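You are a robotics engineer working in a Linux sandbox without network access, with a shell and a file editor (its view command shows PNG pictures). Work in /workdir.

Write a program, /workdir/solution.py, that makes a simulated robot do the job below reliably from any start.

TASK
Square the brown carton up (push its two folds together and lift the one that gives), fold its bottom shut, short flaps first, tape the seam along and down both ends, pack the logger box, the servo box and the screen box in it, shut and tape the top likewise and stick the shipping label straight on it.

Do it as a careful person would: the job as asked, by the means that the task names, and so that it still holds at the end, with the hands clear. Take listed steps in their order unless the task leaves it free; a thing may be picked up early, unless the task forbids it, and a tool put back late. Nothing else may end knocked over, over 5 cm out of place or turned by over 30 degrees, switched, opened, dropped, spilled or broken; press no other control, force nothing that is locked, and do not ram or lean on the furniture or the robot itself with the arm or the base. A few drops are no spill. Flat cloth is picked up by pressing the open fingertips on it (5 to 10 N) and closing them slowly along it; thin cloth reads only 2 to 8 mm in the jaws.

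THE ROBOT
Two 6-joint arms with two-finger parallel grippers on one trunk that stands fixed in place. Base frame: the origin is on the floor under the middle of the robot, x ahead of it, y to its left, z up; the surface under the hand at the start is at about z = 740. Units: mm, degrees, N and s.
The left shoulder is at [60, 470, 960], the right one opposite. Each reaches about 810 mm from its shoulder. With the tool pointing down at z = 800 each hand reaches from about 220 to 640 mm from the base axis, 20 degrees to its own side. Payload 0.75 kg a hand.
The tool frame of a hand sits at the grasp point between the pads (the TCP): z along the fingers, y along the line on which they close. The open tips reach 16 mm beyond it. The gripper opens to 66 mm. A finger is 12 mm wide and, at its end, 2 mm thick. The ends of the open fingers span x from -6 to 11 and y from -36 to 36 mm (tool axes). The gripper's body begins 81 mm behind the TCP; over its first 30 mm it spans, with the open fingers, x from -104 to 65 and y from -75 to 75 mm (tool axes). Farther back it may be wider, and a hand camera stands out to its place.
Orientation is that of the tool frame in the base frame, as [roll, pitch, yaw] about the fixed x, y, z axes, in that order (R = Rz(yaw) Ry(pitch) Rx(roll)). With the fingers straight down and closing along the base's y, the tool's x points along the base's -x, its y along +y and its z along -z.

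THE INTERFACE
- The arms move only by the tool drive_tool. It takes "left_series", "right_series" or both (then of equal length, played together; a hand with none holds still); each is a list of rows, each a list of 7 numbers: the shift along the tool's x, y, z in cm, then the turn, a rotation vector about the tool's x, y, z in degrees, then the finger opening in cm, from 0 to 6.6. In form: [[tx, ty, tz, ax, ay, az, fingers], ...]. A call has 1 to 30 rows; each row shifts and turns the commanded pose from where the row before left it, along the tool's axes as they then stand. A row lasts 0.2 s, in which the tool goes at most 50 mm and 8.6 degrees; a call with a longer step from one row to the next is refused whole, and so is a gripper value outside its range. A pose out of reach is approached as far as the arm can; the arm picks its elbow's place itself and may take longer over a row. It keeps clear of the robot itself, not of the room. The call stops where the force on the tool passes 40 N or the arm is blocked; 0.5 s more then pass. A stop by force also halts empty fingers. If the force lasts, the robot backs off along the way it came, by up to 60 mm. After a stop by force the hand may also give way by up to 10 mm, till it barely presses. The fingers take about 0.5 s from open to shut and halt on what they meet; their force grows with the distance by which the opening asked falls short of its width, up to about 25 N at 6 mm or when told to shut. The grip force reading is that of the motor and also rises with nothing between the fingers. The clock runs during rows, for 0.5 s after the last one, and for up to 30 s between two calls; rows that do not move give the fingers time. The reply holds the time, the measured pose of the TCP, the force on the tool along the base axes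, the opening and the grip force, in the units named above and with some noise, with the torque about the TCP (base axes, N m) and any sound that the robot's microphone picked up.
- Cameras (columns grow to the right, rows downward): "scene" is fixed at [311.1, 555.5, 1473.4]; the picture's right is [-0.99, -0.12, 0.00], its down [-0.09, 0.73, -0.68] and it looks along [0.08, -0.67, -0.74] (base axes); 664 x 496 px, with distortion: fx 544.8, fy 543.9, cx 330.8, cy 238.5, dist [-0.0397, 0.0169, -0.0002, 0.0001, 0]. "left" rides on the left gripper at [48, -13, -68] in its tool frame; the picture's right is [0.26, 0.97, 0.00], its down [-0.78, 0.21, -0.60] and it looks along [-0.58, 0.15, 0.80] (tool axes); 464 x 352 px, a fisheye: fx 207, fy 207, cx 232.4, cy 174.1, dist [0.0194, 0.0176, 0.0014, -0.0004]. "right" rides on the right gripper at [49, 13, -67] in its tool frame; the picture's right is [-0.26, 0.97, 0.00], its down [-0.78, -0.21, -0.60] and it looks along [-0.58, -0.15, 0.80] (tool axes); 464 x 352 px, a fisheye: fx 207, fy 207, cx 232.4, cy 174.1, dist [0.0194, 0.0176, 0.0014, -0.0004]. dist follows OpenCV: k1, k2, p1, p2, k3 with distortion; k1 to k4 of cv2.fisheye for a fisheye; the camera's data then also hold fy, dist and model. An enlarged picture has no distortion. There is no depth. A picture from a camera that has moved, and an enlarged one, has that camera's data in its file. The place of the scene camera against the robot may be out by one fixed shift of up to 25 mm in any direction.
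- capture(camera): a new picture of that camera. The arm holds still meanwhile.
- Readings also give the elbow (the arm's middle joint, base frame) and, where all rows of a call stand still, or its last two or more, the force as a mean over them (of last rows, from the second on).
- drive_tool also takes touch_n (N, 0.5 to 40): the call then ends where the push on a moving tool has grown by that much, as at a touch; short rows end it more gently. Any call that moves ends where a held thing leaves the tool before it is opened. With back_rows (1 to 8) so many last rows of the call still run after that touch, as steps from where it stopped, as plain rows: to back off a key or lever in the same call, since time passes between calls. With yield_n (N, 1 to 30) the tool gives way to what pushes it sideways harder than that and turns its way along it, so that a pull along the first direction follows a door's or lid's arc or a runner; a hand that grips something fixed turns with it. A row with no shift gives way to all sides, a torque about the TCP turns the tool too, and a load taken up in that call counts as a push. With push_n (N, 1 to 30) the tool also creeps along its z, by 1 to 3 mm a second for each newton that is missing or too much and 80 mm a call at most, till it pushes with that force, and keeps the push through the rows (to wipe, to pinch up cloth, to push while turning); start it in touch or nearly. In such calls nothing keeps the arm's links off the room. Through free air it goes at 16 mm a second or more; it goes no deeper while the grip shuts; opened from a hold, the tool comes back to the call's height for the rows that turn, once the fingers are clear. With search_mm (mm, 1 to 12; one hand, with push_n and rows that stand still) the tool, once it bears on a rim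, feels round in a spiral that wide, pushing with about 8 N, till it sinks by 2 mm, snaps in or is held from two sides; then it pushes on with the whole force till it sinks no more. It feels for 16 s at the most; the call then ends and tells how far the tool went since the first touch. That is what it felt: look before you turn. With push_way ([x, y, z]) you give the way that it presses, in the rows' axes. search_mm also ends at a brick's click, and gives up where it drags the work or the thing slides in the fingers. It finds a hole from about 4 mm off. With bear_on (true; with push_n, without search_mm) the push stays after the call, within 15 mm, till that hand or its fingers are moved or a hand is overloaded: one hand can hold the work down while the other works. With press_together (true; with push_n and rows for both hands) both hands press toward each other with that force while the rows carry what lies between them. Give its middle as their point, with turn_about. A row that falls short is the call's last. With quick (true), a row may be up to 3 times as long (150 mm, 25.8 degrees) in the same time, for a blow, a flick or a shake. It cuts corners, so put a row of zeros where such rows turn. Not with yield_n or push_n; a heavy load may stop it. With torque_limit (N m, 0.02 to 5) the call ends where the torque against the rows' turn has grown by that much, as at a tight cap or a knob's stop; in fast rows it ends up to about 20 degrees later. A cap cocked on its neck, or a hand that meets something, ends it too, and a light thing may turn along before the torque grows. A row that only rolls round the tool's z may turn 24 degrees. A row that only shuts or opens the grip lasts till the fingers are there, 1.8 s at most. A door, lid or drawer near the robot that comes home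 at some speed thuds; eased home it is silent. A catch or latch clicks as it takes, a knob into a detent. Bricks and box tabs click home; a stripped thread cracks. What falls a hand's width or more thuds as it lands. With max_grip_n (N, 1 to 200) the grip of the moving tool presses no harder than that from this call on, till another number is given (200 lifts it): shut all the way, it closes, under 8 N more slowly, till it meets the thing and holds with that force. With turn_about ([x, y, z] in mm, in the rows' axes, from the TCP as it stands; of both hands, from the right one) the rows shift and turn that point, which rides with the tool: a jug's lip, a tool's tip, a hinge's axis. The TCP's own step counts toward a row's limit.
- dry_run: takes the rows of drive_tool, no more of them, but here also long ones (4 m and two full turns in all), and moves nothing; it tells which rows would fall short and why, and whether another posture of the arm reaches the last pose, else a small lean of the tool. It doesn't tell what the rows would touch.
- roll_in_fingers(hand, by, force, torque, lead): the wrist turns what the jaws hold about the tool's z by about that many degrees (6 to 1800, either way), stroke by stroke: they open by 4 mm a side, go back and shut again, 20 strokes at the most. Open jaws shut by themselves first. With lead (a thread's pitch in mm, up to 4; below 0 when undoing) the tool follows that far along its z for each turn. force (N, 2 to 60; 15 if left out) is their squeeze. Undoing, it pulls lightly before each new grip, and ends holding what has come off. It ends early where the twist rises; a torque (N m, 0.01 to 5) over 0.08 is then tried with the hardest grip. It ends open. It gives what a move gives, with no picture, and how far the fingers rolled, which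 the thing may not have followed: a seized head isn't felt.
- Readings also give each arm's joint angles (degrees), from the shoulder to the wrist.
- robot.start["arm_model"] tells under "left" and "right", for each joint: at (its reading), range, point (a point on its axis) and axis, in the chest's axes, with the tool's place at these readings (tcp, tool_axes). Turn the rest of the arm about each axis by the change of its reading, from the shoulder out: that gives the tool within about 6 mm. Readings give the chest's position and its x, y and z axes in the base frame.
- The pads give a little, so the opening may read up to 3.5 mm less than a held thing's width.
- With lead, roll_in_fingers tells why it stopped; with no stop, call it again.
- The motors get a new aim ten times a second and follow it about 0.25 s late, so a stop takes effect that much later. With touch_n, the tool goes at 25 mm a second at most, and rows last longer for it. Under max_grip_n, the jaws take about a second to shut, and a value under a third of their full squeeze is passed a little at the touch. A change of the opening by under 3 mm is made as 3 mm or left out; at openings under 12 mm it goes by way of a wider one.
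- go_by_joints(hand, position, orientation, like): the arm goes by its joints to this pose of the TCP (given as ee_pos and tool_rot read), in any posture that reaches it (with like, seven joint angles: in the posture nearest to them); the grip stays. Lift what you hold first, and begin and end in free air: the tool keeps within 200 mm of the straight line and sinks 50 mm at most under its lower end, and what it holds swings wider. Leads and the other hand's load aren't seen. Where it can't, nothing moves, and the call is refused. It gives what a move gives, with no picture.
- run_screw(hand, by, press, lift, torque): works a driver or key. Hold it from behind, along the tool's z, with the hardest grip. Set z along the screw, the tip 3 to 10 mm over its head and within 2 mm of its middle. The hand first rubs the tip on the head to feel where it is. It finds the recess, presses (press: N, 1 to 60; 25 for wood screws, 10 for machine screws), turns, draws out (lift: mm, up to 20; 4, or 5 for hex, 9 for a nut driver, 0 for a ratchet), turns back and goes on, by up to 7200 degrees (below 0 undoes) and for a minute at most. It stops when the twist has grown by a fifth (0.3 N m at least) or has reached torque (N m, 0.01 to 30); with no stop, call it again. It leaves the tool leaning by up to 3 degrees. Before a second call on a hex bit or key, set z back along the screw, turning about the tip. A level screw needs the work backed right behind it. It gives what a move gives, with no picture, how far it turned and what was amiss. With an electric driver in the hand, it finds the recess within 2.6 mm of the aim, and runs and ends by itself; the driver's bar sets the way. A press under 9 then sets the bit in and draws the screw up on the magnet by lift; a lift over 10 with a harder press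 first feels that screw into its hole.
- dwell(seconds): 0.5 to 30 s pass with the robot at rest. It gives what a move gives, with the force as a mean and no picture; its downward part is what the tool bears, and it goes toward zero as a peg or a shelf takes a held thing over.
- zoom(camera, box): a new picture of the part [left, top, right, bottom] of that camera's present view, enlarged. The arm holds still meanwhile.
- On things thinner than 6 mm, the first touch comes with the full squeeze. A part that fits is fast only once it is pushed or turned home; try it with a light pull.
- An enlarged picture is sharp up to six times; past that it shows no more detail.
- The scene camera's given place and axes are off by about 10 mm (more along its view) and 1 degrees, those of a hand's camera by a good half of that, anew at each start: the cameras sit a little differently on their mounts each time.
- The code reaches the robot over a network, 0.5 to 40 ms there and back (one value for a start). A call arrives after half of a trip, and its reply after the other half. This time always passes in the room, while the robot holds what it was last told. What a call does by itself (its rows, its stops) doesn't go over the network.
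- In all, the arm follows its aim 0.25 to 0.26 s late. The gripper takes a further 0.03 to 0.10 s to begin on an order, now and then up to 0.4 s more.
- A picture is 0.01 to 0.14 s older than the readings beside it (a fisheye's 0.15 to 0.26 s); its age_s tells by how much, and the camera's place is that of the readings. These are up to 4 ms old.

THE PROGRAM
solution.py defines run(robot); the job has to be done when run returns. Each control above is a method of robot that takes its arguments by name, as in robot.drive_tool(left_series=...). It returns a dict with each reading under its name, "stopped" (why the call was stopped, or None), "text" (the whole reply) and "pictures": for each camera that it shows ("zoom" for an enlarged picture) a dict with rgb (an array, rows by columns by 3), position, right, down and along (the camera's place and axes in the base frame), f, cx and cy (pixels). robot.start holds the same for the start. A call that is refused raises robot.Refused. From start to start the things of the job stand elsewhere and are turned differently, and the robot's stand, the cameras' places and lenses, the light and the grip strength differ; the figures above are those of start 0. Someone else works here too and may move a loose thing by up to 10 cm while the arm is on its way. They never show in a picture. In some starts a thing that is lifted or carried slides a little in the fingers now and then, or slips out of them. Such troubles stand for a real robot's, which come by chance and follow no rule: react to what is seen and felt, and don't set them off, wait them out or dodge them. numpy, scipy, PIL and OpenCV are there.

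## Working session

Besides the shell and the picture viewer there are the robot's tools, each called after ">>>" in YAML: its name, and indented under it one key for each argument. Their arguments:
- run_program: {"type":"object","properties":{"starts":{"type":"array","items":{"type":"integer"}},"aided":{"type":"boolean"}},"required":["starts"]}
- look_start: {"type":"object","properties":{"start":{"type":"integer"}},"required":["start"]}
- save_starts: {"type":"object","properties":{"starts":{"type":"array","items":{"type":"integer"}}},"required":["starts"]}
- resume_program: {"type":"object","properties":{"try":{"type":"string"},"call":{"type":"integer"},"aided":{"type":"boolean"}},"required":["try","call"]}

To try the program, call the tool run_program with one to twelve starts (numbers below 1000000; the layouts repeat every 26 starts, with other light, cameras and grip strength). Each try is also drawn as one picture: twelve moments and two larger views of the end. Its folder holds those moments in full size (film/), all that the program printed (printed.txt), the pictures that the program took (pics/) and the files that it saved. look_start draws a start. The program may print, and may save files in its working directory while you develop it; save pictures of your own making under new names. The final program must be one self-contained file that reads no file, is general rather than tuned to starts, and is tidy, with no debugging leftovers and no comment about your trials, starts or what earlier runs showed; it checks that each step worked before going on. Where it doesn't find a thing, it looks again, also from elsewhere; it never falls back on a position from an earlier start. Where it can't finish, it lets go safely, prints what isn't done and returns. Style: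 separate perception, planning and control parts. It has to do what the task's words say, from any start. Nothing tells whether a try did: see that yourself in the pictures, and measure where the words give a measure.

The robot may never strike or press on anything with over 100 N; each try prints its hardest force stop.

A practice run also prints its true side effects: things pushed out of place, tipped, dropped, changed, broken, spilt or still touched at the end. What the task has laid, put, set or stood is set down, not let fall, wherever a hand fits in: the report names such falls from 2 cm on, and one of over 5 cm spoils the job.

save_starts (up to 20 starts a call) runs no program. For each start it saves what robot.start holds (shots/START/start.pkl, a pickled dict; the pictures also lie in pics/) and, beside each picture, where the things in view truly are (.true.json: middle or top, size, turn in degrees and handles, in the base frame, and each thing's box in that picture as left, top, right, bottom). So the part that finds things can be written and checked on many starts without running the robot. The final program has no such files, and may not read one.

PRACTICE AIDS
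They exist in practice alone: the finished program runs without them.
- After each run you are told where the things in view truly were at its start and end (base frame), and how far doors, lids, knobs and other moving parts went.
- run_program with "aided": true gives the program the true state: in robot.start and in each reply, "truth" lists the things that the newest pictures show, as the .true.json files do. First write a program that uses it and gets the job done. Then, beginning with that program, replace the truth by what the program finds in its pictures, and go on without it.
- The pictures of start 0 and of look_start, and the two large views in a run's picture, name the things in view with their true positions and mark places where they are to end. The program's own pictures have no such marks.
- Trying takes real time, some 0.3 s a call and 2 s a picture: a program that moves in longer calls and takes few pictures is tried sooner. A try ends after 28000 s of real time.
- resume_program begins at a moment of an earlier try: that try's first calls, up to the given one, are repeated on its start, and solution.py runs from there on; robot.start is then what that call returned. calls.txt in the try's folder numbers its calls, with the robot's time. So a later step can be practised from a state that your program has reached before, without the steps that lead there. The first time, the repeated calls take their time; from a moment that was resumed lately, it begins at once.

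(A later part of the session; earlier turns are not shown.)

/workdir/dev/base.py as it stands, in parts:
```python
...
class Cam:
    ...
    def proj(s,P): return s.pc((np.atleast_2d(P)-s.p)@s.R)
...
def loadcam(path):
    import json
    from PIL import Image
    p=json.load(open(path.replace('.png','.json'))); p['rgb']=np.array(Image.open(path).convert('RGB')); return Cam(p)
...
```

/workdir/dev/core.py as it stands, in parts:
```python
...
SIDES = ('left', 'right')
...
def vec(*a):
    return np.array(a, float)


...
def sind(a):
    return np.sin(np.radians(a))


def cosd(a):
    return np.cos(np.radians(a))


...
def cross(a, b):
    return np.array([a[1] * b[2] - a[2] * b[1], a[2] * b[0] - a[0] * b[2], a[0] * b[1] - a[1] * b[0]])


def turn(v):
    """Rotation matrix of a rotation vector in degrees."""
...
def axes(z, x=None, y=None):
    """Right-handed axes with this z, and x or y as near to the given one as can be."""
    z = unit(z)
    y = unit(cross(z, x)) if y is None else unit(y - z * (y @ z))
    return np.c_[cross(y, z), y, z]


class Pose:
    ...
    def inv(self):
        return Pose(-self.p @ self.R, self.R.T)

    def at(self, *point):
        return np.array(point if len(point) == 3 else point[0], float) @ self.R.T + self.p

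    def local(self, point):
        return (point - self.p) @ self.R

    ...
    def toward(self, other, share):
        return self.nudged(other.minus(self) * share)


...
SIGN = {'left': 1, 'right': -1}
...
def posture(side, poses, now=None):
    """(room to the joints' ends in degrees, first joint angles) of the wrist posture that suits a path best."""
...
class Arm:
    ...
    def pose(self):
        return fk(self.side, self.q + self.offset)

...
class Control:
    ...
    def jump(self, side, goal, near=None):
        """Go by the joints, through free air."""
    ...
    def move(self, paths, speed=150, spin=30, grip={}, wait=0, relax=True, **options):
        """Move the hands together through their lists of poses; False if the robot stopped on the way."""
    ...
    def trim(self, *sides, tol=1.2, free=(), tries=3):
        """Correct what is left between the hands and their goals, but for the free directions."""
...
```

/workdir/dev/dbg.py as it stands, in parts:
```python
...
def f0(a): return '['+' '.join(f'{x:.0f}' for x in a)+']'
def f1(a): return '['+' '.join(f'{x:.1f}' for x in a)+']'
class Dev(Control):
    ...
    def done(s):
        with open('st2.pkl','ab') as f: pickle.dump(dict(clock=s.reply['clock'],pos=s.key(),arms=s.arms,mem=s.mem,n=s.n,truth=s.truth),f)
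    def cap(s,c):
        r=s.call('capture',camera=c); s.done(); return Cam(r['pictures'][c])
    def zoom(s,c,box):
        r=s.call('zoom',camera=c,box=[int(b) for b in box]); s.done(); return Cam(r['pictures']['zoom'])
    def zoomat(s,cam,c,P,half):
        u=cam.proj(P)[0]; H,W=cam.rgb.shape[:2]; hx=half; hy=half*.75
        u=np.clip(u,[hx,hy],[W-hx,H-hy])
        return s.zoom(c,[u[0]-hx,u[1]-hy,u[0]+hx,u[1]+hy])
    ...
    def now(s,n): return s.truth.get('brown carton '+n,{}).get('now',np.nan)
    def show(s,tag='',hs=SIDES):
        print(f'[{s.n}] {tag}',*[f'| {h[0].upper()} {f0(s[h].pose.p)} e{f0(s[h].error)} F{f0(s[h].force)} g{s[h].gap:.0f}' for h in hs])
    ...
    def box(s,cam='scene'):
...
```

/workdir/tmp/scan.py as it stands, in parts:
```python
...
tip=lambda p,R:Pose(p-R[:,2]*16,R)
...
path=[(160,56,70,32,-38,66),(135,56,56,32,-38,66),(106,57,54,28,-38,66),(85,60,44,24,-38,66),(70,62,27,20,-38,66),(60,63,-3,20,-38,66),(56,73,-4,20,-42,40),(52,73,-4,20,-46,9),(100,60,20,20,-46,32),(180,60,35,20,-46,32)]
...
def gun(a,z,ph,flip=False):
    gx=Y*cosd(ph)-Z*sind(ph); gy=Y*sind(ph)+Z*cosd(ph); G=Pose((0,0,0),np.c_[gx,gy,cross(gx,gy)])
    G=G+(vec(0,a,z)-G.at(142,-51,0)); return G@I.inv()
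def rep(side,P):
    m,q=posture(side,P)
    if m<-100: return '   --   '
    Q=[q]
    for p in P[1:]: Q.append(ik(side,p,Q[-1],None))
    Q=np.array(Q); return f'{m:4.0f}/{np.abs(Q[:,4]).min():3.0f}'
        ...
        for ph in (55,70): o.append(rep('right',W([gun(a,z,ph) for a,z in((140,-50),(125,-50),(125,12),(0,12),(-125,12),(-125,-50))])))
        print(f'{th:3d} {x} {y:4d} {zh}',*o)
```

```bash
cd /workdir && ls runs/052_start0/pics runs/051_start0/pics runs/049_start0/pics; tail -30 runs/049_start0/calls.txt | cut -c1-150; cat mont.py
```

```text
runs/049_start0/pics:
137_scene.json
137_scene.png
138_scene.json
138_scene.png
159_scene.json
159_scene.png
177_scene.json
177_scene.png

runs/051_start0/pics:
191_scene.json
191_scene.png
193_scene.json
193_scene.png
202_scene.json
202_scene.png
206_scene.json
206_scene.png
208_scene.json
208_scene.png
209_zoom.json
209_zoom.png
211_scene.json
211_scene.png
212_zoom.json
212_zoom.png

runs/052_start0/pics:
205_scene.json
205_scene.png
206_scene.json
206_scene.png
213_scene.json
213_scene.png
215_scene.json
215_scene.png
216_zoom.json
216_zoom.png
218_scene.json
218_scene.png
219_zoom.json
219_zoom.png
224_scene.json
224_scene.png
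225_zoom.json
225_zoom.png
227_scene.json
227_scene.png
228_zoom.json
228_zoom.png
230_scene.json
230_scene.png
231_zoom.json
231_zoom.png
116 139.3 s drive_tool
117 140.4 s drive_tool
118 141.3 s drive_tool
119 142.8 s drive_tool
120 144.3 s drive_tool
121 148.2 s drive_tool
122 148.9 s drive_tool
123 149.8 s drive_tool
124 150.7 s drive_tool
125 151.6 s drive_tool
126 152.6 s drive_tool
127 155.3 s drive_tool
128 155.3 s capture
129 157.8 s drive_tool
130 158.9 s drive_tool
131 160.0 s drive_tool
132 161.1 s drive_tool
133 161.8 s drive_tool
134 162.5 s drive_tool
135 163.2 s drive_tool
136 163.9 s drive_tool
137 164.7 s drive_tool
138 165.4 s drive_tool
139 166.3 s drive_tool
140 167.3 s drive_tool
141 168.3 s drive_tool
142 169.2 s drive_tool
143 170.1 s drive_tool
144 171.0 s drive_tool
145 171.0 s capture
import sys
from PIL import Image, ImageDraw
# usage: mont.py out cols width files...
out,cols,w=sys.argv[1],int(sys.argv[2]),int(sys.argv[3]); fs=sys.argv[4:]
ims=[Image.open(f).convert('RGB') for f in fs]
ims=[im.resize((w,int(im.height*w/im.width)),Image.LANCZOS) for im in ims]
h=max(im.height for im in ims)
W=Image.new('RGB',(w*cols,h*((len(ims)+cols-1)//cols)))
for k,im in enumerate(ims):
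    ImageDraw.Draw(im).text((4,4),fs[k].split('/')[-1],fill=(255,0,255))
    W.paste(im,(k%cols*w,k//cols*h))
W.save(out)
```

```bash
cd /workdir
cat > tmp/s6.py <<'E'
import sys; sys.path[:0]=['dev','tmp']
from scan import *
def clamp(h,z,tau=10): return tip(vec(0,SIGN[h]*113.5,z),axes(-SIGN[h]*Y*cosd(tau)-Z*sind(tau),x=-Z))
def hold(x,a,z,e=26,gap=66):
    Rm=axes(X*cosd(e)-Z*sind(e),x=Y); return Pose(vec(x,a,z+2)-Rm@vec(0,-(gap/2+2),16),Rm)
print('                 clampL   clampR   holdN    holdF    g45      g55      g65      g75      g90  near10')
for th in (15,30,45,60,75):
  for x,y in ((330,-20),(330,-80),(380,-20),(380,-80),(430,-50)):
    for zh in (906,832):
      T=Pose((x,y,zh),turn(-th*Z)); W=lambda P:[T@p for p in P]
      o=[rep(h,W([clamp(h,-25)+SIGN[h]*Y*25+Z*80,clamp(h,-25)])) for h in SIDES]+[rep('left',W([hold(30,a,z) for z in (70,0)])) for a in (-85,60)]
      for ph in (45,55,65,75,90): o.append(rep('right',W([gun(a,z,p) for a,z,p in((140,-45,ph),(125,-45,ph),(125,12,ph),(0,12,45),(-125,12,45),(-125,-45,45))])))
      o.append(rep('right',W([gun(a,z,p) for a,z,p in((125,12,45),(0,12,30),(-125,12,10),(-125,-45,10))])))
      print(f'{th:3d} {x} {y:4d} {zh}',*o)
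E
python tmp/s6.py
```

```text
                 clampL   clampR   holdN    holdF    g45      g55      g65      g75      g90  near10
 15 330  -20 906   28/ 75   27/ 60   23/ 59   45/ 48   17/ 92    --       --       --       --      17/ 96
 15 330  -20 832   20/ 76   22/ 73   16/ 57   36/ 48   23/ 87   15/ 92    --       --       --      25/ 90
 15 330  -80 906   29/ 71   22/ 67    --      36/ 51   10/ 93   10/ 99    --       --       --      12/ 98
 15 330  -80 832   18/ 72   19/ 77    --      28/ 49   20/ 88   20/ 93   15/ 97    --       --      22/ 92
 15 380  -20 906   26/ 77   36/ 60   20/ 56   42/ 43   14/ 98    --       --       --       --      14/100
 15 380  -20 832   16/ 77   27/ 70   14/ 53   33/ 43   13/ 93    --       --       --       --      19/ 95
 15 380  -80 906   24/ 72   31/ 67    --      33/ 46    8/ 99    --       --       --       --       9/104
 15 380  -80 832   13/ 73   24/ 74    --      26/ 45   17/ 94   15/100    --       --       --      17/ 98
 15 430  -50 906   19/ 77   36/ 64    --      34/ 40    --       --       --       --       --       --   
 15 430  -50 832    9/ 76   26/ 70   -1/ 55   26/ 40   -3/102    --       --       --       --       5/102
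 30 330  -20 906   21/ 86   20/ 52   32/ 43   48/ 31   34/ 76   29/ 81    --       --       --      22/ 79
 30 330  -20 832   11/ 85   15/ 76   24/ 42   38/ 32   32/ 72   26/ 76    7/ 76    --       --      23/ 75
 30 330  -80 906   17/ 83   12/ 55   19/ 48   39/ 34   23/ 79   23/ 84   17/ 88    --       --      21/ 83
 30 330  -80 832    7/ 82    4/ 85   13/ 45   31/ 34   32/ 75   32/ 79   25/ 82    --       --      24/ 78
 30 380  -20 906   14/ 90   26/ 52   30/ 39   44/ 26   29/ 81    --       --       --       --      28/ 83
 30 380  -20 832    4/ 89   22/ 72   22/ 38   35/ 26   24/ 77   15/ 81    --       --       --      31/ 80
 30 380  -80 906    9/ 86   19/ 57   16/ 45   36/ 29   22/ 84   22/ 90    --       --       --      21/ 88
 30 380  -80 832   -1/ 85   14/ 78   10/ 41   28/ 29   31/ 80   25/ 85   10/ 86    --       --      31/ 83
 30 430  -50 906    0/ 92   31/ 54   20/ 38   36/ 23   22/ 88    --       --       --       --      23/ 90
 30 430  -50 832  -11/ 92   25/ 70   14/ 35   28/ 23   18/ 84    --       --       --       --      25/ 86
 45 330  -20 906    6/101   26/ 58   39/ 28   42/ 12   32/ 60   31/ 62   12/ 62    --       --       3/ 59
 45 330  -20 832   -4/100   21/ 74   31/ 28   38/ 17   24/ 57   24/ 58   21/ 58    --       --       3/ 59
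 45 330  -80 906   -4/ 99   14/ 59   29/ 30   40/ 17   27/ 64   27/ 70   25/ 70    --       --       1/ 67
 45 330  -80 832  -18/ 99    9/ 82   22/ 30   31/ 17   19/ 61   19/ 65   19/ 65    4/ 65    --       2/ 64
 45 380  -20 906    --      28/ 54   37/ 23   19/  8   38/ 65   29/ 67    --       --       --      11/ 64
 45 380  -20 832    --      23/ 71   29/ 23   35/ 12   33/ 61   26/ 63    5/ 63    --       --      12/ 64
 45 380  -80 906    --      17/ 54   27/ 26   36/ 11   35/ 69   35/ 74   12/ 74    --       --      11/ 72
 45 380  -80 832    --      12/ 79   20/ 25   28/ 11   28/ 65   28/ 69   22/ 69    --       --      11/ 68
 45 430  -50 906    --      28/ 51   29/ 20    8/  5   33/ 71   22/ 74    --       --       --      20/ 72
 45 430  -50 832    --      23/ 71   22/ 20   22/  5   28/ 68   20/ 70    --       --       --      20/ 70
 60 330  -20 906    --      32/ 69   40/ 12   19/  6   28/ 24   28/ 24   27/ 24  -13/ 24    --       --   
 60 330  -20 832    --      27/ 73   35/ 15   37/ 13   21/ 25   21/ 25   21/ 25    6/ 25    --       --   
 60 330  -80 906    --      28/ 71   36/ 14   38/  5   21/ 35   21/ 35   21/ 35    9/ 35    --       --   
 60 330  -80 832    --      22/ 76   27/ 14   30/  6   12/ 34   11/ 34   11/ 34   11/ 34    --       --   
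 60 380  -20 906    --      35/ 63    9/  7   35/ 12   33/ 36   33/ 36   14/ 36    --       --       4/ 40
 60 380  -20 832    --      27/ 70   33/ 10   33/ 13   26/ 36   26/ 36   22/ 36    --       --       3/ 46
 60 380  -80 906    --      28/ 65   33/  9   28/  7   26/ 48   26/ 48   24/ 48    --       --       --   
 60 380  -80 832    --      22/ 74   25/  9   26/  7   18/ 47   18/ 47   17/ 47    3/ 47    --      -5/ 52
 60 430  -50 906    --      36/ 59    9/  3   32/ 13   35/ 49   34/ 49    --       --       --       6/ 49
 60 430  -50 832    --      27/ 69   26/  3   24/ 12   28/ 49   28/ 49   14/ 49    --       --       7/ 53
 75 330  -20 906    --      24/ 77   29/  6   42/ 24   29/ 13   29/ 13   29/ 13   20/ 13    --      24/ 17
 75 330  -20 832    --      22/ 78   39/ 14   33/ 24    --       --       --       --     -24/ 16    --   
 75 330  -80 906    --      23/ 78   19/  6   34/ 19   27/ 12   26/ 12   26/ 12   25/ 12  -19/ 12    --   
 75 330  -80 832    --      24/ 79   32/  7   27/ 19    6/ 14    6/ 14    6/ 14    6/ 14  -14/ 14    --   
 75 380  -20 906    --      29/ 73   41/ 12   36/ 27    9/  5    8/  5    8/  5   -1/  5    --       --   
 75 380  -20 832    --      23/ 75   36/ 16   28/ 27   -6/ 12   -6/ 12   -6/ 12   -6/ 12    --       --   
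 75 380  -80 906    --      29/ 75   30/  9   28/ 24    5/  7    5/  7    5/  7    5/  7    --       --   
 75 380  -80 832    --      26/ 76   29/ 10   21/ 23    3/ 11    3/ 11    3/ 11    3/ 11    --       --   
 75 430  -50 906    --      34/ 69   37/ 16   26/ 30   35/ 15   35/ 15   23/ 15    --       --       --   
 75 430  -50 832    --      24/ 72   29/ 16   19/ 29   23/ 18   23/ 18   23/ 18   -2/ 18    --       --   
```

```bash
cd /workdir && cat > dev/ex.py <<'E'
from dbg import *
I=Pose((-42,18,23),np.c_[(-cosd(37.5),0,sind(37.5)),Y,(-sind(37.5),0,-cosd(37.5))])
ROLLER=vec(142,-51,0)
class Ex(Dev):
    def top(c,end=-1):
        B=c.box(); w=B.R[:,2]*np.sign(B.R[0,2]+.3*B.R[1,2]*-1); c.mem['T']=Pose(B.at(0,end*45.5,0),axes(Z,x=w)); c.done(); return c.mem['T']
    def nw(c,e='bottom'):
        o='top' if e=='bottom' else 'bottom'
        return f"long {c.now(f'front {e} flap')}/{c.now(f'back {e} flap')} sw {c.now(f'back {o} flap')} {c.now('left wall')} {f0(c.T('brown carton back wall')['centre'])} y{c.T('brown carton back wall')['yaw']}"
    def hold(c,x,a,z,e=24.5,gap=66):
        Rm=axes(X*cosd(e)-Z*sind(e),x=Y); return c.mem['T']@Pose(vec(x,a,z+2)-Rm@vec(0,-(gap/2+2),16),Rm)
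    def gp(c,a,z,ph,x=0):
        gx=Y*cosd(ph)-Z*sind(ph); gy=Y*sind(ph)+Z*cosd(ph); G=Pose((0,0,0),np.c_[gx,gy,cross(gx,gy)])
        return c.mem['T']@(G+(vec(x,a,z)-G.at(ROLLER)))@c.mem.get('I',I).inv()
    def roller(c): return c.mem['T'].local((c['right'].pose@c.mem.get('I',I)).at(ROLLER))
    def pic(c,p=(0,20,0),half=90):
        sc=c.cap('scene'); c.zoomat(sc,'scene',c.mem['T'].at(*p),half)
    def fetch(c):
        R=c['right']; t=c.T('red tape gun'); G=Pose(t['centre'],turn(Z*t['yaw'])); H=Pose((-42,-17,-4),axes(-Z,y=Y)); c.mem['G']=G
        c.jump('right',G@H+Z*150,vec(0,0,0,0,90,0)); c.move(dict(right=G@H+Z*50),grip=dict(right=44)); c.trim('right')
        c.move(dict(right=G@H),speed=50); c.trim('right'); c.move(dict(right=None),grip=dict(right=0),wait=4)
        R.load=(.33,I.at(25,-5,0)); c.move(dict(right=R.goal+Z*150),speed=50); c.cap('scene'); c.gun()
E
cat > solution.py <<'E'
import sys; sys.path.insert(0,'/workdir/dev')
from ex import *
def run(robot):
    c=Ex(robot,0); L,R=c['left'],c['right']; T=c.mem['T']
    L.push=(0*Z,Z); L.fix[:]=0; L.goal=L.pose; c.move(dict(left=L.goal+Z*70),speed=60); c.move(dict(left=L.goal+vec(0,150,60)))
    T=c.top()
    def clamp(T,gap,tau=10): return {h:T@tip(vec(0,SIGN[h]*(113.5+gap+6*sind(tau)),-25),axes(-SIGN[h]*Y*cosd(tau)-Z*sind(tau),x=-Z)) for h in SIDES}
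    end=Pose((335,-60,T.p[2]),turn(-35*Z)); P=[T+Z*20]+[(T.toward(end,k/6))+Z*20 for k in range(1,7)]
    for h in SIDES:
        m,q=posture(h,[clamp(p,0)[h] for p in [T]+P]); print(h,m,q); c.jump(h,clamp(T,25)[h]+Z*120,q)
    c.move(clamp(T,12),grip=dict(left=66,right=66)); c.trim(*SIDES); c.move(clamp(T,0),speed=30)
    for h in SIDES: c[h].push=(-SIGN[h]*T.R[:,1]*10,16*Z)
    c.move(clamp(T,0),speed=30); c.show('clamped')
    for p in P:
        for h in SIDES: c[h].push=(-SIGN[h]*p.R[:,1]*10,16*Z)
        c.move(clamp(p,0),speed=100,relax=False)
    c.show('up'); c.box()
    c.move(clamp(end,0),speed=50); c.show('down')
    for h in SIDES: c[h].push=(0*Z,16*Z)
    c.move(clamp(end,0),speed=50); c.move(clamp(end,20),speed=80); c.move({h:c[h].goal+Z*140 for h in SIDES}); T=c.top()
    P=[c.hold(30,-85,120),c.hold(30,-85,0)]
    c.fetch()
    c.jump('left',P[0]+Z*40,posture('left',P)[1])
    c.move(dict(left=[c.hold(30,-85,70),c.hold(30,-85,58)])); c.trim('left')
    for z in (45,30,15,0):
        L.push=(-Z*np.interp(z,[0,45],[9,5]),vec(0,-43,0)); c.move(dict(left=c.hold(30,-85,z)),speed=50,relax=False); print(z,c.nw(),f0(L.force),f1(L.error))
    T=c.top()
    P=[R.goal+Z*120,R.goal+vec(20,60,180),c.gp(20,140,10,90),c.gp(130,70,30,40),c.gp(145,20,55)]; print(posture('right',P,R.q))
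    c.move(dict(right=P),speed=120); c.trim('right'); c.cap('scene'); c.gun(); c.show()
E

```

```text
(no output)
```

>>> resume_program:
  try: "049_start0"
  call: 145
  aided: true

```text
start 0: the program crashed; ended at 223 s after 35 calls; force stops 0; side effects: parcel back bottom is still touched; parcel gun is still touched; parcel front bottom is still touched; picture: runs/059_start0/film.png
truly, at the start (base frame, mm): brown carton middle [324.0, -44.0, 742.0], turned -94.0 degrees; logger box middle [542.0, 143.0, 760.0], turned -27.0 degrees; brown carton inside top [284.0, -41.0, 818.0], turned -94.0 degrees; servo box middle [605.0, -196.0, 757.0], turned 141.0 degrees; screen box middle [520.0, -31.0, 755.0], turned 75.0 degrees; shipping label middle [539.0, -321.0, 815.0], turned -87.0 degrees; brown carton back top flap middle [396.0, -200.0, 751.0], turned to 0.0 degrees (shut 90.0, open 0.0); brown carton back wall middle [312.0, -194.0, 751.0], turned to 178.0 degrees (shut 90.0, open 0.0); brown carton back bottom flap middle [229.0, -187.0, 751.0], turned to 0.0 degrees (shut 90.0, open 0.0); brown carton front top flap middle [407.0, -51.0, 742.0], turned to 0.0 degrees (shut 90.0, open 0.0); label feeder middle [565.0, -320.0, 777.0], turned -87.0 degrees; brown carton left top flap middle [406.0, -15.0, 748.0], turned to 0.0 degrees (shut 90.0, open 0.0); brown carton left wall middle [327.0, -9.0, 748.0], turned to 2.0 degrees (shut 90.0, open 0.0); brown carton front bottom flap middle [240.0, -38.0, 742.0], turned to 0.0 degrees (shut 90.0, open 0.0); brown carton left bottom flap middle [247.0, -3.0, 748.0], turned to 0.0 degrees (shut 90.0, open 0.0); red tape gun middle [458.0, -501.0, 769.0], turned 3.0 degrees
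truly, at the end (base frame, mm): brown carton middle [281.0, -23.0, 861.0], turned -121.0 degrees; logger box middle [542.0, 143.0, 760.0], turned -27.0 degrees; servo box middle [605.0, -196.0, 757.0], turned 141.0 degrees; screen box middle [520.0, -31.0, 755.0], turned 75.0 degrees; shipping label middle [539.0, -321.0, 815.0], turned -87.0 degrees; red tape gun middle [458.0, -499.0, 889.0], turned 4.0 degrees; brown carton right bottom flap middle [308.0, -126.0, 906.0], turned to 86.1 degrees (shut 90.0, open 0.0); brown carton back bottom flap middle [391.0, -90.0, 936.0], turned to 41.2 degrees (shut 90.0, open 0.0); brown carton front bottom flap middle [302.0, -36.0, 936.0], turned to 40.8 degrees (shut 90.0, open 0.0); brown carton right wall middle [288.0, -159.0, 861.0], turned to 89.9 degrees (shut 90.0, open 0.0); brown carton back wall middle [412.0, -103.0, 861.0], turned to 90.1 degrees (shut 90.0, open 0.0); brown carton left bottom flap middle [385.0, 0.0, 906.0], turned to 86.0 degrees (shut 90.0, open 0.0); brown carton right top flap middle [288.0, -159.0, 781.0], turned to -1.4 degrees (shut 90.0, open 0.0); brown carton left wall middle [405.0, 32.0, 861.0], turned to 89.9 degrees (shut 90.0, open 0.0); brown carton back top flap middle [411.0, -102.0, 778.0], turned to 2.8 degrees (shut 90.0, open 0.0); brown carton front top flap middle [284.0, -25.0, 778.0], turned to 4.7 degrees (shut 90.0, open 0.0)
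truly, parts that move: brown carton back top flap turns from 90 (shut) to 0 (open) degrees: 0 at the start, -1.3 to 2.8 on the way, 2.8 at the end; brown carton back wall turns from 90 (shut) to 0 (open) degrees: 178 at the start, 88.9 to 178 on the way, 90.1 at the end; brown carton back bottom flap turns from 90 (shut) to 0 (open) degrees: 0 at the start, 0 to 86.5 on the way, 41.2 at the end; brown carton front top flap turns from 90 (shut) to 0 (open) degrees: 0 at the start, 0 to 5.8 on the way, 4.7 at the end; brown carton left top flap turns from 90 (shut) to 0 (open) degrees: 0 at the start, 0 to 1.3 on the way, 1.3 at the end; brown carton left wall turns from 90 (shut) to 0 (open) degrees: 2 at the start, 2 to 91.1 on the way, 89.9 at the end; brown carton front bottom flap turns from 90 (shut) to 0 (open) degrees: 0 at the start, 0 to 84.4 on the way, 40.8 at the end; brown carton left bottom flap turns from 90 (shut) to 0 (open) degrees: 0 at the start, 0 to 89.5 on the way, 86 at the end
resumed; match 0.06 call 153
     box [316 -4 861] u[0.01, -1.0, -0.0] v[0.0, 0.0, -1.0] th90 bot(f,r,b,l) 43 86 42 86 top - -1 -1 1 res 1.0
left 14.245460803010666 [ 30.4  26.7 133.2 -63.4 -70.2  18.1]
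right 18.091113622609328 [ 28.   27.1 132.3 -67.7 -71.3  19.3]
[163] clamped | L [318 128 885] e[4 2 0 0 0 1] F[3 8 -5] g66 | R [313 -132 885] e[-6 3 1 -0 -1 1] F[1 -7 -2] g66
[170] up | L [411 47 905] e[1 1 0 0 0 1] F[-6 12 3] g66 | R [254 -163 904] e[-6 4 -0 -0 -0 2] F[-0 -0 -12] g66
     box [342 -62 881] u[-0.54, -0.84, -0.01] v[0.0, 0.01, -1.0] th90 bot(f,r,b,l) 40 86 39 86 top 6 -1 - 1 res 0.9
[172] down | L [411 47 886] e[1 -0 2 -0 0 0] F[14 2 -3] g66 | R [255 -163 885] e[-5 4 1 -0 -0 2] F[-6 -5 -0] g66
     box [345 -62 861] u[-0.52, -0.85, 0.0] v[0.0, -0.0, -1.0] th90 bot(f,r,b,l) 40 86 39 86 top 6 -1 2 1 res 1.2
     gun  c[458 -499 888] y4.0 t38 in hand: c[-44 19 24] h[31 0 -33]
Traceback (most recent call last):
  File "solution.py", line 26, in run
    L.push=(-Z*np.interp(z,[0,45],[9,5]),vec(0,-43,0)); c.move(dict(left=c.hold(30,-85,z)),speed=50,relax=False); print(z,c.nw(),f0(L.force),f1(L.error))
                                                                                                                          ~~~~^^
  File "/workdir/dev/ex.py", line 9, in nw
    return f"long {c.now(f'front {e} flap')}/{c.now(f'back {e} flap')} sw {c.now(f'back {o} flap')} {c.now('left wall')} {f0(c.T('brown carton back wall')['centre'])} y{c.T('brown carton back wall')['yaw']}"
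                                                                                                                                                                         ~~~~~~~~~~~~~~~~~~~~~~~~~~~~~^^^^^^^
KeyError: 'yaw'
```

```bash
cd /workdir && sed -i "s/ y{c.T('brown carton back wall')\['yaw'\]}\"/ y{c.T('brown carton').get('yaw')}\"/" dev/ex.py && tail -3 runs/059_start0/calls.txt && cat > solution.py <<'E'
import sys; sys.path.insert(0,'/workdir/dev')
from ex import *
def run(robot):
    c=Ex(robot,0); L,R=c['left'],c['right']; T=c.mem['T']
    for z in (30,15,0):
        L.push=(-Z*np.interp(z,[0,45],[9,5]),vec(0,-43,0)); c.move(dict(left=c.hold(30,-85,z)),speed=50,relax=False); print(z,c.nw(),f0(L.force),f1(L.error))
    T=c.top()
    P=[R.goal+Z*120,R.goal+vec(20,60,180),c.gp(20,140,10,90),c.gp(130,70,30,40),c.gp(145,20,55)]; print(posture('right',P,R.q))
    c.move(dict(right=P),speed=120); c.trim('right'); c.cap('scene'); c.gun(); c.show()
    c.move(dict(right=c.gp(148,-45,62)),speed=60); c.trim('right'); c.pic((0,113,0),70); c.gun(); print(c.nw(),f1(c.roller()))
    for a in (140,134,129,125,122,119):
        c.move(dict(right=c.gp(a,-45,62)),speed=30,relax=False); print(a,c.nw(),f1(c.roller()),f0(R.force))
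    c.pic((0,113,0),70); c.gun()
E

```

```text
178 221.0 s drive_tool
179 222.1 s drive_tool
180 223.0 s drive_tool
```

>>> resume_program:
  try: "059_start0"
  call: 180
  aided: true

```text
start 0: the program ran to its end; ended at 245 s after 21 calls; force stops 0; side effects: parcel back bottom is still touched; parcel gun is still touched; parcel front bottom is still touched; picture: runs/060_start0/film.png
truly, at the start (base frame, mm): brown carton middle [324.0, -44.0, 742.0], turned -94.0 degrees; logger box middle [542.0, 143.0, 760.0], turned -27.0 degrees; brown carton inside top [284.0, -41.0, 818.0], turned -94.0 degrees; servo box middle [605.0, -196.0, 757.0], turned 141.0 degrees; screen box middle [520.0, -31.0, 755.0], turned 75.0 degrees; shipping label middle [539.0, -321.0, 815.0], turned -87.0 degrees; brown carton back top flap middle [396.0, -200.0, 751.0], turned to 0.0 degrees (shut 90.0, open 0.0); brown carton back wall middle [312.0, -194.0, 751.0], turned to 178.0 degrees (shut 90.0, open 0.0); brown carton back bottom flap middle [229.0, -187.0, 751.0], turned to 0.0 degrees (shut 90.0, open 0.0); brown carton front top flap middle [407.0, -51.0, 742.0], turned to 0.0 degrees (shut 90.0, open 0.0); label feeder middle [565.0, -320.0, 777.0], turned -87.0 degrees; brown carton left top flap middle [406.0, -15.0, 748.0], turned to 0.0 degrees (shut 90.0, open 0.0); brown carton left wall middle [327.0, -9.0, 748.0], turned to 2.0 degrees (shut 90.0, open 0.0); brown carton front bottom flap middle [240.0, -38.0, 742.0], turned to 0.0 degrees (shut 90.0, open 0.0); brown carton left bottom flap middle [247.0, -3.0, 748.0], turned to 0.0 degrees (shut 90.0, open 0.0); red tape gun middle [458.0, -501.0, 769.0], turned 3.0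 degrees
truly, at the end (base frame, mm): brown carton middle [290.0, -34.0, 862.0], turned -120.0 degrees; logger box middle [542.0, 143.0, 760.0], turned -27.0 degrees; brown carton inside top [356.0, -73.0, 901.0], turned -120.0 degrees; servo box middle [605.0, -196.0, 757.0], turned 141.0 degrees; screen box middle [520.0, -31.0, 755.0], turned 75.0 degrees; shipping label middle [539.0, -321.0, 815.0], turned -87.0 degrees; brown carton right bottom flap middle [319.0, -137.0, 903.0], turned to 89.7 degrees (shut 90.0, open 0.0); red tape gun middle [404.0, 23.0, 1014.0], turned 58.0 degrees; brown carton right wall middle [300.0, -170.0, 861.0], turned to 89.9 degrees (shut 90.0, open 0.0); brown carton back bottom flap middle [390.0, -93.0, 907.0], turned to 90.0 degrees (shut 90.0, open 0.0); brown carton front bottom flap middle [323.0, -54.0, 907.0], turned to 90.0 degrees (shut 90.0, open 0.0); brown carton back wall middle [423.0, -112.0, 861.0], turned to 90.1 degrees (shut 90.0, open 0.0); brown carton left bottom flap middle [394.0, -10.0, 903.0], turned to 89.7 degrees (shut 90.0, open 0.0); brown carton left wall middle [413.0, 23.0, 861.0], turned to 89.9 degrees (shut 90.0, open 0.0); brown carton front top flap middle [293.0, -36.0, 778.0], turned to 5.5 degrees (shut 90.0, open 0.0); brown carton left top flap middle [412.0, 23.0, 782.0], turned to 1.3 degrees (shut 90.0, open 0.0)
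truly, parts that move: brown carton back top flap turns from 90 (shut) to 0 (open) degrees: 0 at the start, -1.3 to 12.3 on the way, 10.6 at the end; brown carton back wall turns from 90 (shut) to 0 (open) degrees: 178 at the start, 88.9 to 178 on the way, 90.1 at the end; brown carton back bottom flap turns from 90 (shut) to 0 (open) degrees: 0 at the start, 0 to 90 on the way, 90 at the end; brown carton front top flap turns from 90 (shut) to 0 (open) degrees: 0 at the start, -0.1 to 5.8 on the way, 5.5 at the end; brown carton left top flap turns from 90 (shut) to 0 (open) degrees: 0 at the start, 0 to 1.3 on the way, 1.3 at the end; brown carton left wall turns from 90 (shut) to 0 (open) degrees: 2 at the start, 2 to 91.1 on the way, 89.9 at the end; brown carton front bottom flap turns from 90 (shut) to 0 (open) degrees: 0 at the start, 0 to 90 on the way, 90 at the end; brown carton left bottom flap turns from 90 (shut) to 0 (open) degrees: 0 at the start, 0 to 89.7 on the way, 89.7 at the end
resumed; match 0.08 call 188
30 long 41.8/40.5 sw 3.8 89.9 [413 -104 861] y-121.0 [-0 -6 22] [2.0 -1.6 25.6 -1.5 -2.1 -0.1]
15 long 42.9/39.8 sw 5.3 89.9 [415 -105 861] y-121.0 [-2 1 28] [3.6 -2.4 40.4 -2.4 -3.2 -0.4]
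0 long 43.8/39.3 sw 6.7 89.9 [417 -106 861] y-121.0 [-2 4 36] [4.9 -3.3 55.3 -2.9 -4.2 -0.6]
     box [351 -66 861] u[-0.52, -0.85, -0.0] v[-0.0, 0.0, -1.0] th90 bot(f,r,b,l) 44 86 39 86 top 1 -1 7 - res 1.2
(np.float64(10.887609415444155), array([ -8. ,   0.3,  94.5,   0. ,  85.2, -11. ]))
     gun  c[408 24 1071] y58.0 t90 in hand: c[-42 19 23] h[33 2 -34]
[198]  | L [331 -153 1001] e[5 -4 54 -3 -4 -1] F[-1 5 36] g60 | R [379 -8 1099] e[1 0 -2 -0 0 -0] F[-5 -3 -7] g22
     gun  c[419 42 1012] y58.0 t89 in hand: c[-42 19 23] h[32 1 -34]
long 45.1/40.0 sw 7.6 89.8 [418 -107 861] y-121.0 [1.4 149.2 -44.0]
140 long 45.2/40.0 sw 7.1 89.8 [417 -107 862] y-121.0 [1.2 151.7 -41.5] [29 26 -2]
134 long 82.6/82.5 sw 12.3 89.9 [425 -113 860] y-120.0 [-0.2 138.8 -44.4] [23 18 -3]
129 long 90.0/90.0 sw 10.8 89.9 [423 -112 860] y-120.0 [-0.7 130.3 -46.7] [25 19 -1]
125 long 90.0/90.0 sw 10.8 89.9 [423 -112 860] y-120.0 [-1.0 129.6 -45.3] [25 20 -1]
122 long 90.0/90.0 sw 10.7 89.9 [423 -112 861] y-120.0 [-0.9 129.2 -43.2] [25 20 0]
119 long 90.0/90.0 sw 10.6 89.9 [423 -112 861] y-120.0 [-0.7 129.4 -41.6] [23 21 -2]
     gun  c[404 23 1014] y58.0 t89 in hand: c[-42 20 23] h[32 1 -33]
```

```bash
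cd /workdir && ls runs/060_start0/pics && python mont.py tmp/m.png 2 664 runs/060_start0/pics/*zoom.png $(ls runs/060_start0/pics/*scene.png | tail -2)
```

```text
224_scene.json
224_scene.png
231_scene.json
231_scene.png
233_scene.json
233_scene.png
234_zoom.json
234_zoom.png
241_scene.json
241_scene.png
242_zoom.json
242_zoom.png
```

View /workdir/tmp/m.png

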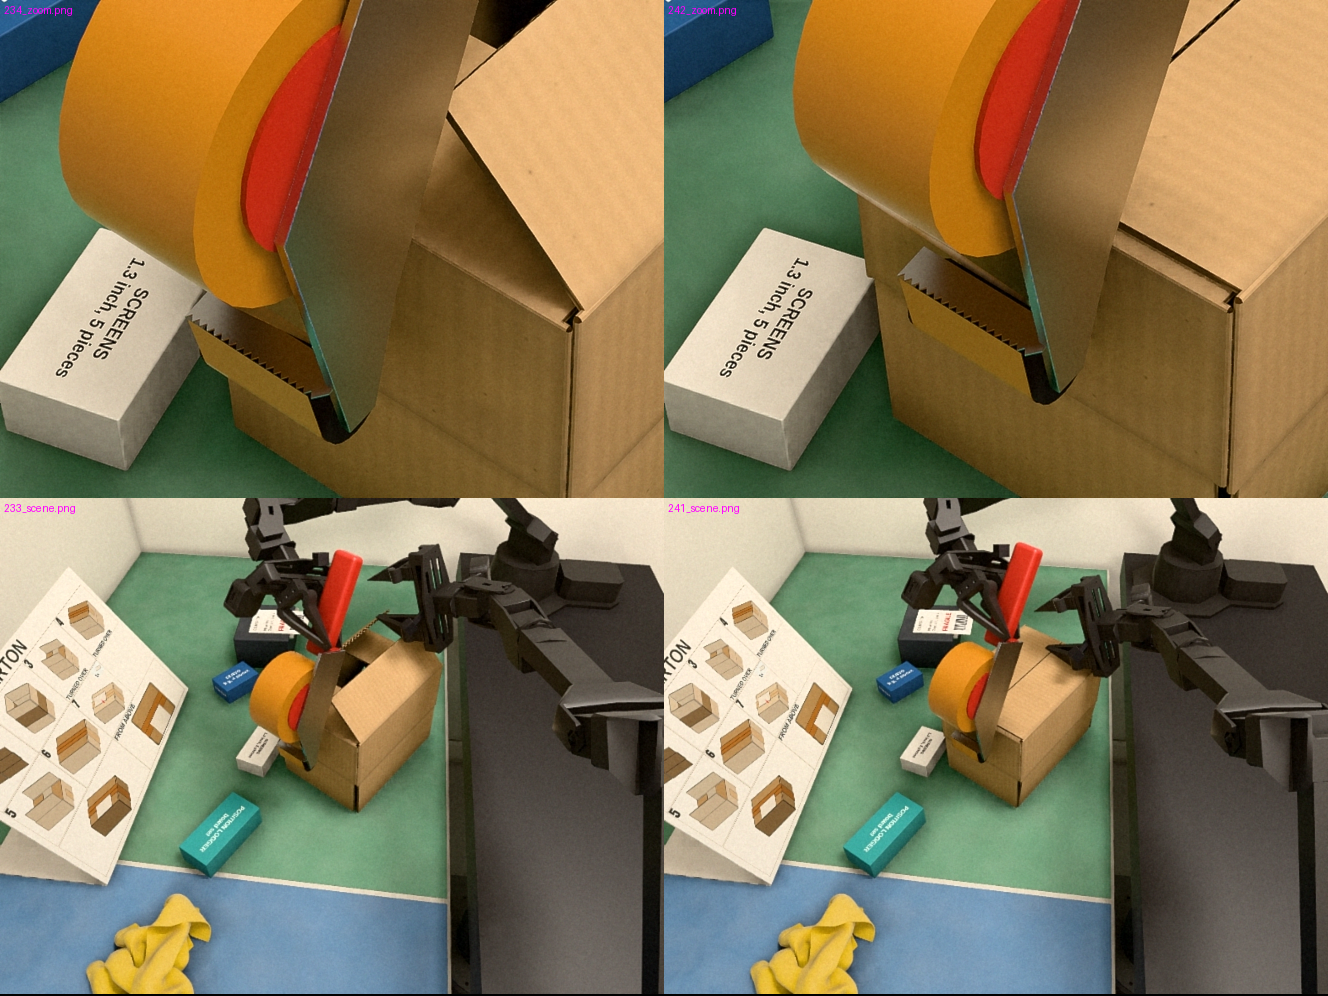

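```bash
cd /workdir && sed -n 1,200p dev/base.py | grep -n "class Cam" -A48 && cat runs/060_start0/pics/241_scene.json | head -40
```

```text
44:class Cam:
45-    def __init__(s,p):
46-        s.p=np.array(p['position'],float); s.R=np.c_[p['right'],p['down'],p['along']].astype(float)
47-        s.f=p['f']; s.fy=p.get('fy',s.f); s.cx=p['cx']; s.cy=p['cy']; s.model=p.get('model'); s.dist=np.array(p.get('dist',[0]*5),float); s.rgb=p.get('rgb')
48-        s.K=np.array([[s.f,0,s.cx],[0,s.fy,s.cy],[0,0,1.]])
49-    def pc(s,Q):
50-        Q=np.atleast_2d(Q)
51-        if s.model=='fisheye':
52-            r=np.hypot(Q[:,0],Q[:,1])+1e-9; t=np.arctan2(r,Q[:,2]); k=s.dist
53-            td=t*(1+k[0]*t**2+k[1]*t**4+k[2]*t**6+k[3]*t**8); x=Q[:,0]/r*td; y=Q[:,1]/r*td
54-        else:
55-            x=Q[:,0]/Q[:,2]; y=Q[:,1]/Q[:,2]; k=s.dist; r2=x*x+y*y; g=1+k[0]*r2+k[1]*r2**2+k[4]*r2**3
56-            x,y=x*g+2*k[2]*x*y+k[3]*(r2+2*x*x), y*g+k[2]*(r2+2*y*y)+2*k[3]*x*y
57-        return np.c_[s.f*x+s.cx,s.fy*y+s.cy]
58-    def proj(s,P): return s.pc((np.atleast_2d(P)-s.p)@s.R)
59-    def rayc(s,uv):
60-        uv=np.atleast_2d(np.array(uv,float)); x=(uv[:,0]-s.cx)/s.f; y=(uv[:,1]-s.cy)/s.fy
61-        if s.model=='fisheye':
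62-            td=np.hypot(x,y)+1e-9; t=td.copy(); k=s.dist
63-            for _ in range(12): t=td/(1+k[0]*t**2+k[1]*t**4+k[2]*t**6+k[3]*t**8)
64-            return np.c_[np.sin(t)*x/td,np.sin(t)*y/td,np.cos(t)]
65-        q=cv2.undistortPoints(uv.reshape(-1,1,2),s.K,s.dist).reshape(-1,2); d=np.c_[q,np.ones(len(q))]
66-        return d/np.linalg.norm(d,axis=1)[:,None]
67-    def ray(s,uv): return s.rayc(uv)@s.R.T
68-    def onz(s,uv,z):
69-        d=s.ray(uv); return s.p+d*((z-s.p[2])/d[:,2])[:,None]
70-def loadcam(path):
71-    import json
72-    from PIL import Image
73-    p=json.load(open(path.replace('.png','.json'))); p['rgb']=np.array(Image.open(path).convert('RGB')); return Cam(p)
74-class Bot:
75-    def __init__(s,robot):
76-        s.robot=robot; s.r=dict(robot.start); s.n=0; s.mem={}; s.truth={}
77-        s.cmd={}; s.grip={}
78-        st=None
79-        if robot.start.get('clock',1)>0:
80-            best=1e9
81-            for f in sorted(glob.glob('/workdir/runs/*/states.pkl'),key=os.path.getmtime)[-60:]:
82-                with open(f,'rb') as fh:
83-                    while True:
84-                        try: e=pickle.load(fh)
85-                        except Exception: break
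86-                        d=abs(e['clock']-s.r['clock'])+np.abs(e['pos']-s.key()).sum()*.1
87-                        if d<=best: best=d; st=e
88-            print('resumed; match',round(best,2),'call',st['n'])
89-        if st: s.cmd,s.grip,s.mem,s.n,s.truth=st['cmd'],st['grip'],st['mem'],st['n'],st['truth']
90-        else:
91-            for h in ('left','right'): s.cmd[h]=(s.pos(h),s.rot(h)); s.grip[h]=66.
92-        s.upd(robot.start)
{"position": [311.1, 555.5, 1473.4], "right": [-0.9923, -0.1242, 0.0], "down": [-0.0914, 0.7297, -0.6777], "along": [0.0842, -0.6724, -0.7354], "f": 544.8, "cx": 330.8, "cy": 238.5, "fy": 543.9, "dist": [-0.0397, 0.0169, -0.0002, 0.0001, 0], "model": "radial", "age_s": 0.017}
```

```bash
cd /workdir && cat > solution.py <<'E'
import sys; sys.path.insert(0,'/workdir/dev')
from ex import *
def run(robot):
    c=Ex(robot,0); L,R=c['left'],c['right']; T=c.mem['T']
    L.push=(0*Z,Z); L.fix[:]=0; L.goal=L.pose; c.move(dict(left=[L.goal+Z*70,L.goal+vec(-60,200,100)]),speed=100)
    c.mem['T']=Pose((600,-200,900),turn(-75*Z))
    P=[R.goal+Z*120,c.gp(0,60,40)]; print(posture('right',P,R.q))
    c.move(dict(right=P),speed=120); c.trim('right'); sc=c.cap('scene'); c.gun(); G=R.pose@I
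    z=c.zoomat(sc,'scene',G.at(20,0,0),130); z2=c.zoomat(sc,'scene',G.at(120,-40,0),50)
    pickle.dump((G,c.T('red tape gun')),open('g.pkl','wb')); print(c.T('red tape gun'))
E

```

```text
(no output)
```

>>> resume_program:
  try: "059_start0"
  call: 180
  aided: true

```text
start 0: the program ran to its end; ended at 234 s after 7 calls; force stops 0; side effects: parcel gun is still touched; picture: runs/061_start0/film.png
truly, at the start (base frame, mm): brown carton middle [324.0, -44.0, 742.0], turned -94.0 degrees; logger box middle [542.0, 143.0, 760.0], turned -27.0 degrees; brown carton inside top [284.0, -41.0, 818.0], turned -94.0 degrees; servo box middle [605.0, -196.0, 757.0], turned 141.0 degrees; screen box middle [520.0, -31.0, 755.0], turned 75.0 degrees; shipping label middle [539.0, -321.0, 815.0], turned -87.0 degrees; brown carton back top flap middle [396.0, -200.0, 751.0], turned to 0.0 degrees (shut 90.0, open 0.0); brown carton back wall middle [312.0, -194.0, 751.0], turned to 178.0 degrees (shut 90.0, open 0.0); brown carton back bottom flap middle [229.0, -187.0, 751.0], turned to 0.0 degrees (shut 90.0, open 0.0); brown carton front top flap middle [407.0, -51.0, 742.0], turned to 0.0 degrees (shut 90.0, open 0.0); label feeder middle [565.0, -320.0, 777.0], turned -87.0 degrees; brown carton left top flap middle [406.0, -15.0, 748.0], turned to 0.0 degrees (shut 90.0, open 0.0); brown carton left wall middle [327.0, -9.0, 748.0], turned to 2.0 degrees (shut 90.0, open 0.0); brown carton front bottom flap middle [240.0, -38.0, 742.0], turned to 0.0 degrees (shut 90.0, open 0.0); brown carton left bottom flap middle [247.0, -3.0, 748.0], turned to 0.0 degrees (shut 90.0, open 0.0); red tape gun middle [458.0, -501.0, 769.0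], turned 3.0 degrees
truly, at the end (base frame, mm): brown carton middle [280.0, -22.0, 861.0], turned -121.0 degrees; logger box middle [542.0, 143.0, 760.0], turned -27.0 degrees; servo box middle [605.0, -196.0, 757.0], turned 141.0 degrees; screen box middle [520.0, -31.0, 755.0], turned 75.0 degrees; shipping label middle [539.0, -321.0, 815.0], turned -87.0 degrees; red tape gun middle [528.0, -217.0, 1091.0], turned 15.0 degrees; brown carton front bottom flap middle [301.0, -35.0, 936.0], turned to 40.8 degrees (shut 90.0, open 0.0); brown carton left bottom flap middle [384.0, 1.0, 906.0], turned to 86.0 degrees (shut 90.0, open 0.0); brown carton back bottom flap middle [389.0, -89.0, 936.0], turned to 41.1 degrees (shut 90.0, open 0.0); brown carton right bottom flap middle [307.0, -125.0, 906.0], turned to 86.1 degrees (shut 90.0, open 0.0); brown carton left wall middle [404.0, 33.0, 861.0], turned to 89.9 degrees (shut 90.0, open 0.0); brown carton back wall middle [411.0, -102.0, 861.0], turned to 90.1 degrees (shut 90.0, open 0.0); brown carton right wall middle [287.0, -158.0, 861.0], turned to 89.9 degrees (shut 90.0, open 0.0); brown carton front top flap middle [283.0, -24.0, 778.0], turned to 5.7 degrees (shut 90.0, open 0.0); brown carton left top flap middle [403.0, 32.0, 781.0], turned to 1.3 degrees (shut 90.0, open 0.0); label feeder middle [565.0, -320.0, 777.0], turned -87.0 degrees
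truly, parts that move: brown carton back top flap turns from 90 (shut) to 0 (open) degrees: 0 at the start, 0 to 2.8 on the way, 2.8 at the end; brown carton back wall turns from 90 (shut) to 0 (open) degrees: 178 at the start, 90.1 to 178 on the way, 90.1 at the end; brown carton back bottom flap turns from 90 (shut) to 0 (open) degrees: 0 at the start, 0 to 41.2 on the way, 41.1 at the end; brown carton front top flap turns from 90 (shut) to 0 (open) degrees: 0 at the start, 0 to 5.7 on the way, 5.7 at the end; brown carton left top flap turns from 90 (shut) to 0 (open) degrees: 0 at the start, 0 to 1.3 on the way, 1.3 at the end; brown carton left wall turns from 90 (shut) to 0 (open) degrees: 2 at the start, 2 to 89.9 on the way, 89.9 at the end; brown carton front bottom flap turns from 90 (shut) to 0 (open) degrees: 0 at the start, 0 to 40.8 on the way, 40.8 at the end; brown carton left bottom flap turns from 90 (shut) to 0 (open) degrees: 0 at the start, 0 to 86 on the way, 86 at the end
resumed; match 0.08 call 188
(np.float64(18.331962118232816), array([ -8. ,   0.3,  94.5,   0. ,  85.2, -11. ]))
     gun  c[528 -217 1091] y15.0 t90 in hand: c[-42 20 25] h[32 2 -32]
{'name': 'red tape gun', 'centre': [528.0, -217.0, 1091.0], 'size': [307.0, 125.0, 58.0], 'yaw': 15.0, 'tilt': 90, 'foot_top_z': [945.0, 1237.0], 'handles': [[448.0, -239.0, 1137.0]]}
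```

```bash
cd /workdir && cat > tmp/pl.py <<'E'
import sys,glob,pickle,cv2; sys.path.insert(0,'dev')
from core import *; from base import loadcam
G,t=pickle.load(open('runs/061_start0/g.pkl','rb'))
fs=sorted(glob.glob('runs/061_start0/pics/*zoom.png')); out=[]
for f,(x0,x1,y0,y1,s) in zip(fs,((-170,180,-90,90,3.6),(70,180,-85,5,7))):
    c=loadcam(f); xs=np.arange(x0,x1,1/s); ys=np.arange(y1,y0,-1/s); A,B=np.meshgrid(xs,ys)
    uv=c.proj(G.at(np.c_[A.ravel(),B.ravel(),np.full(A.size,-29.)])).astype(np.float32).reshape(*A.shape,2)
    im=cv2.remap(c.rgb,uv[...,0],uv[...,1],cv2.INTER_LINEAR)
    st=20 if s<5 else 10
    for x in range(-200,200,st):
        u=int((x-x0)*s); cv2.line(im,(u,0),(u,8),(255,0,255)); cv2.putText(im,str(x),(u,20),0,.4,(255,0,255))
        for y in range(-100,100,st): cv2.circle(im,(u,int((y1-y)*s)),1,(0,255,255),-1); cv2.putText(im,str(y),(0,int((y1-y)*s)),0,.4,(255,0,255))
    out.append(im)
W=max(i.shape[1] for i in out); cv2.imwrite('tmp/m.png',np.vstack([np.pad(i,((0,0),(0,W-i.shape[1]),(0,0))) for i in out])[...,::-1])
E
python tmp/pl.py
```

```text
(no output)
```

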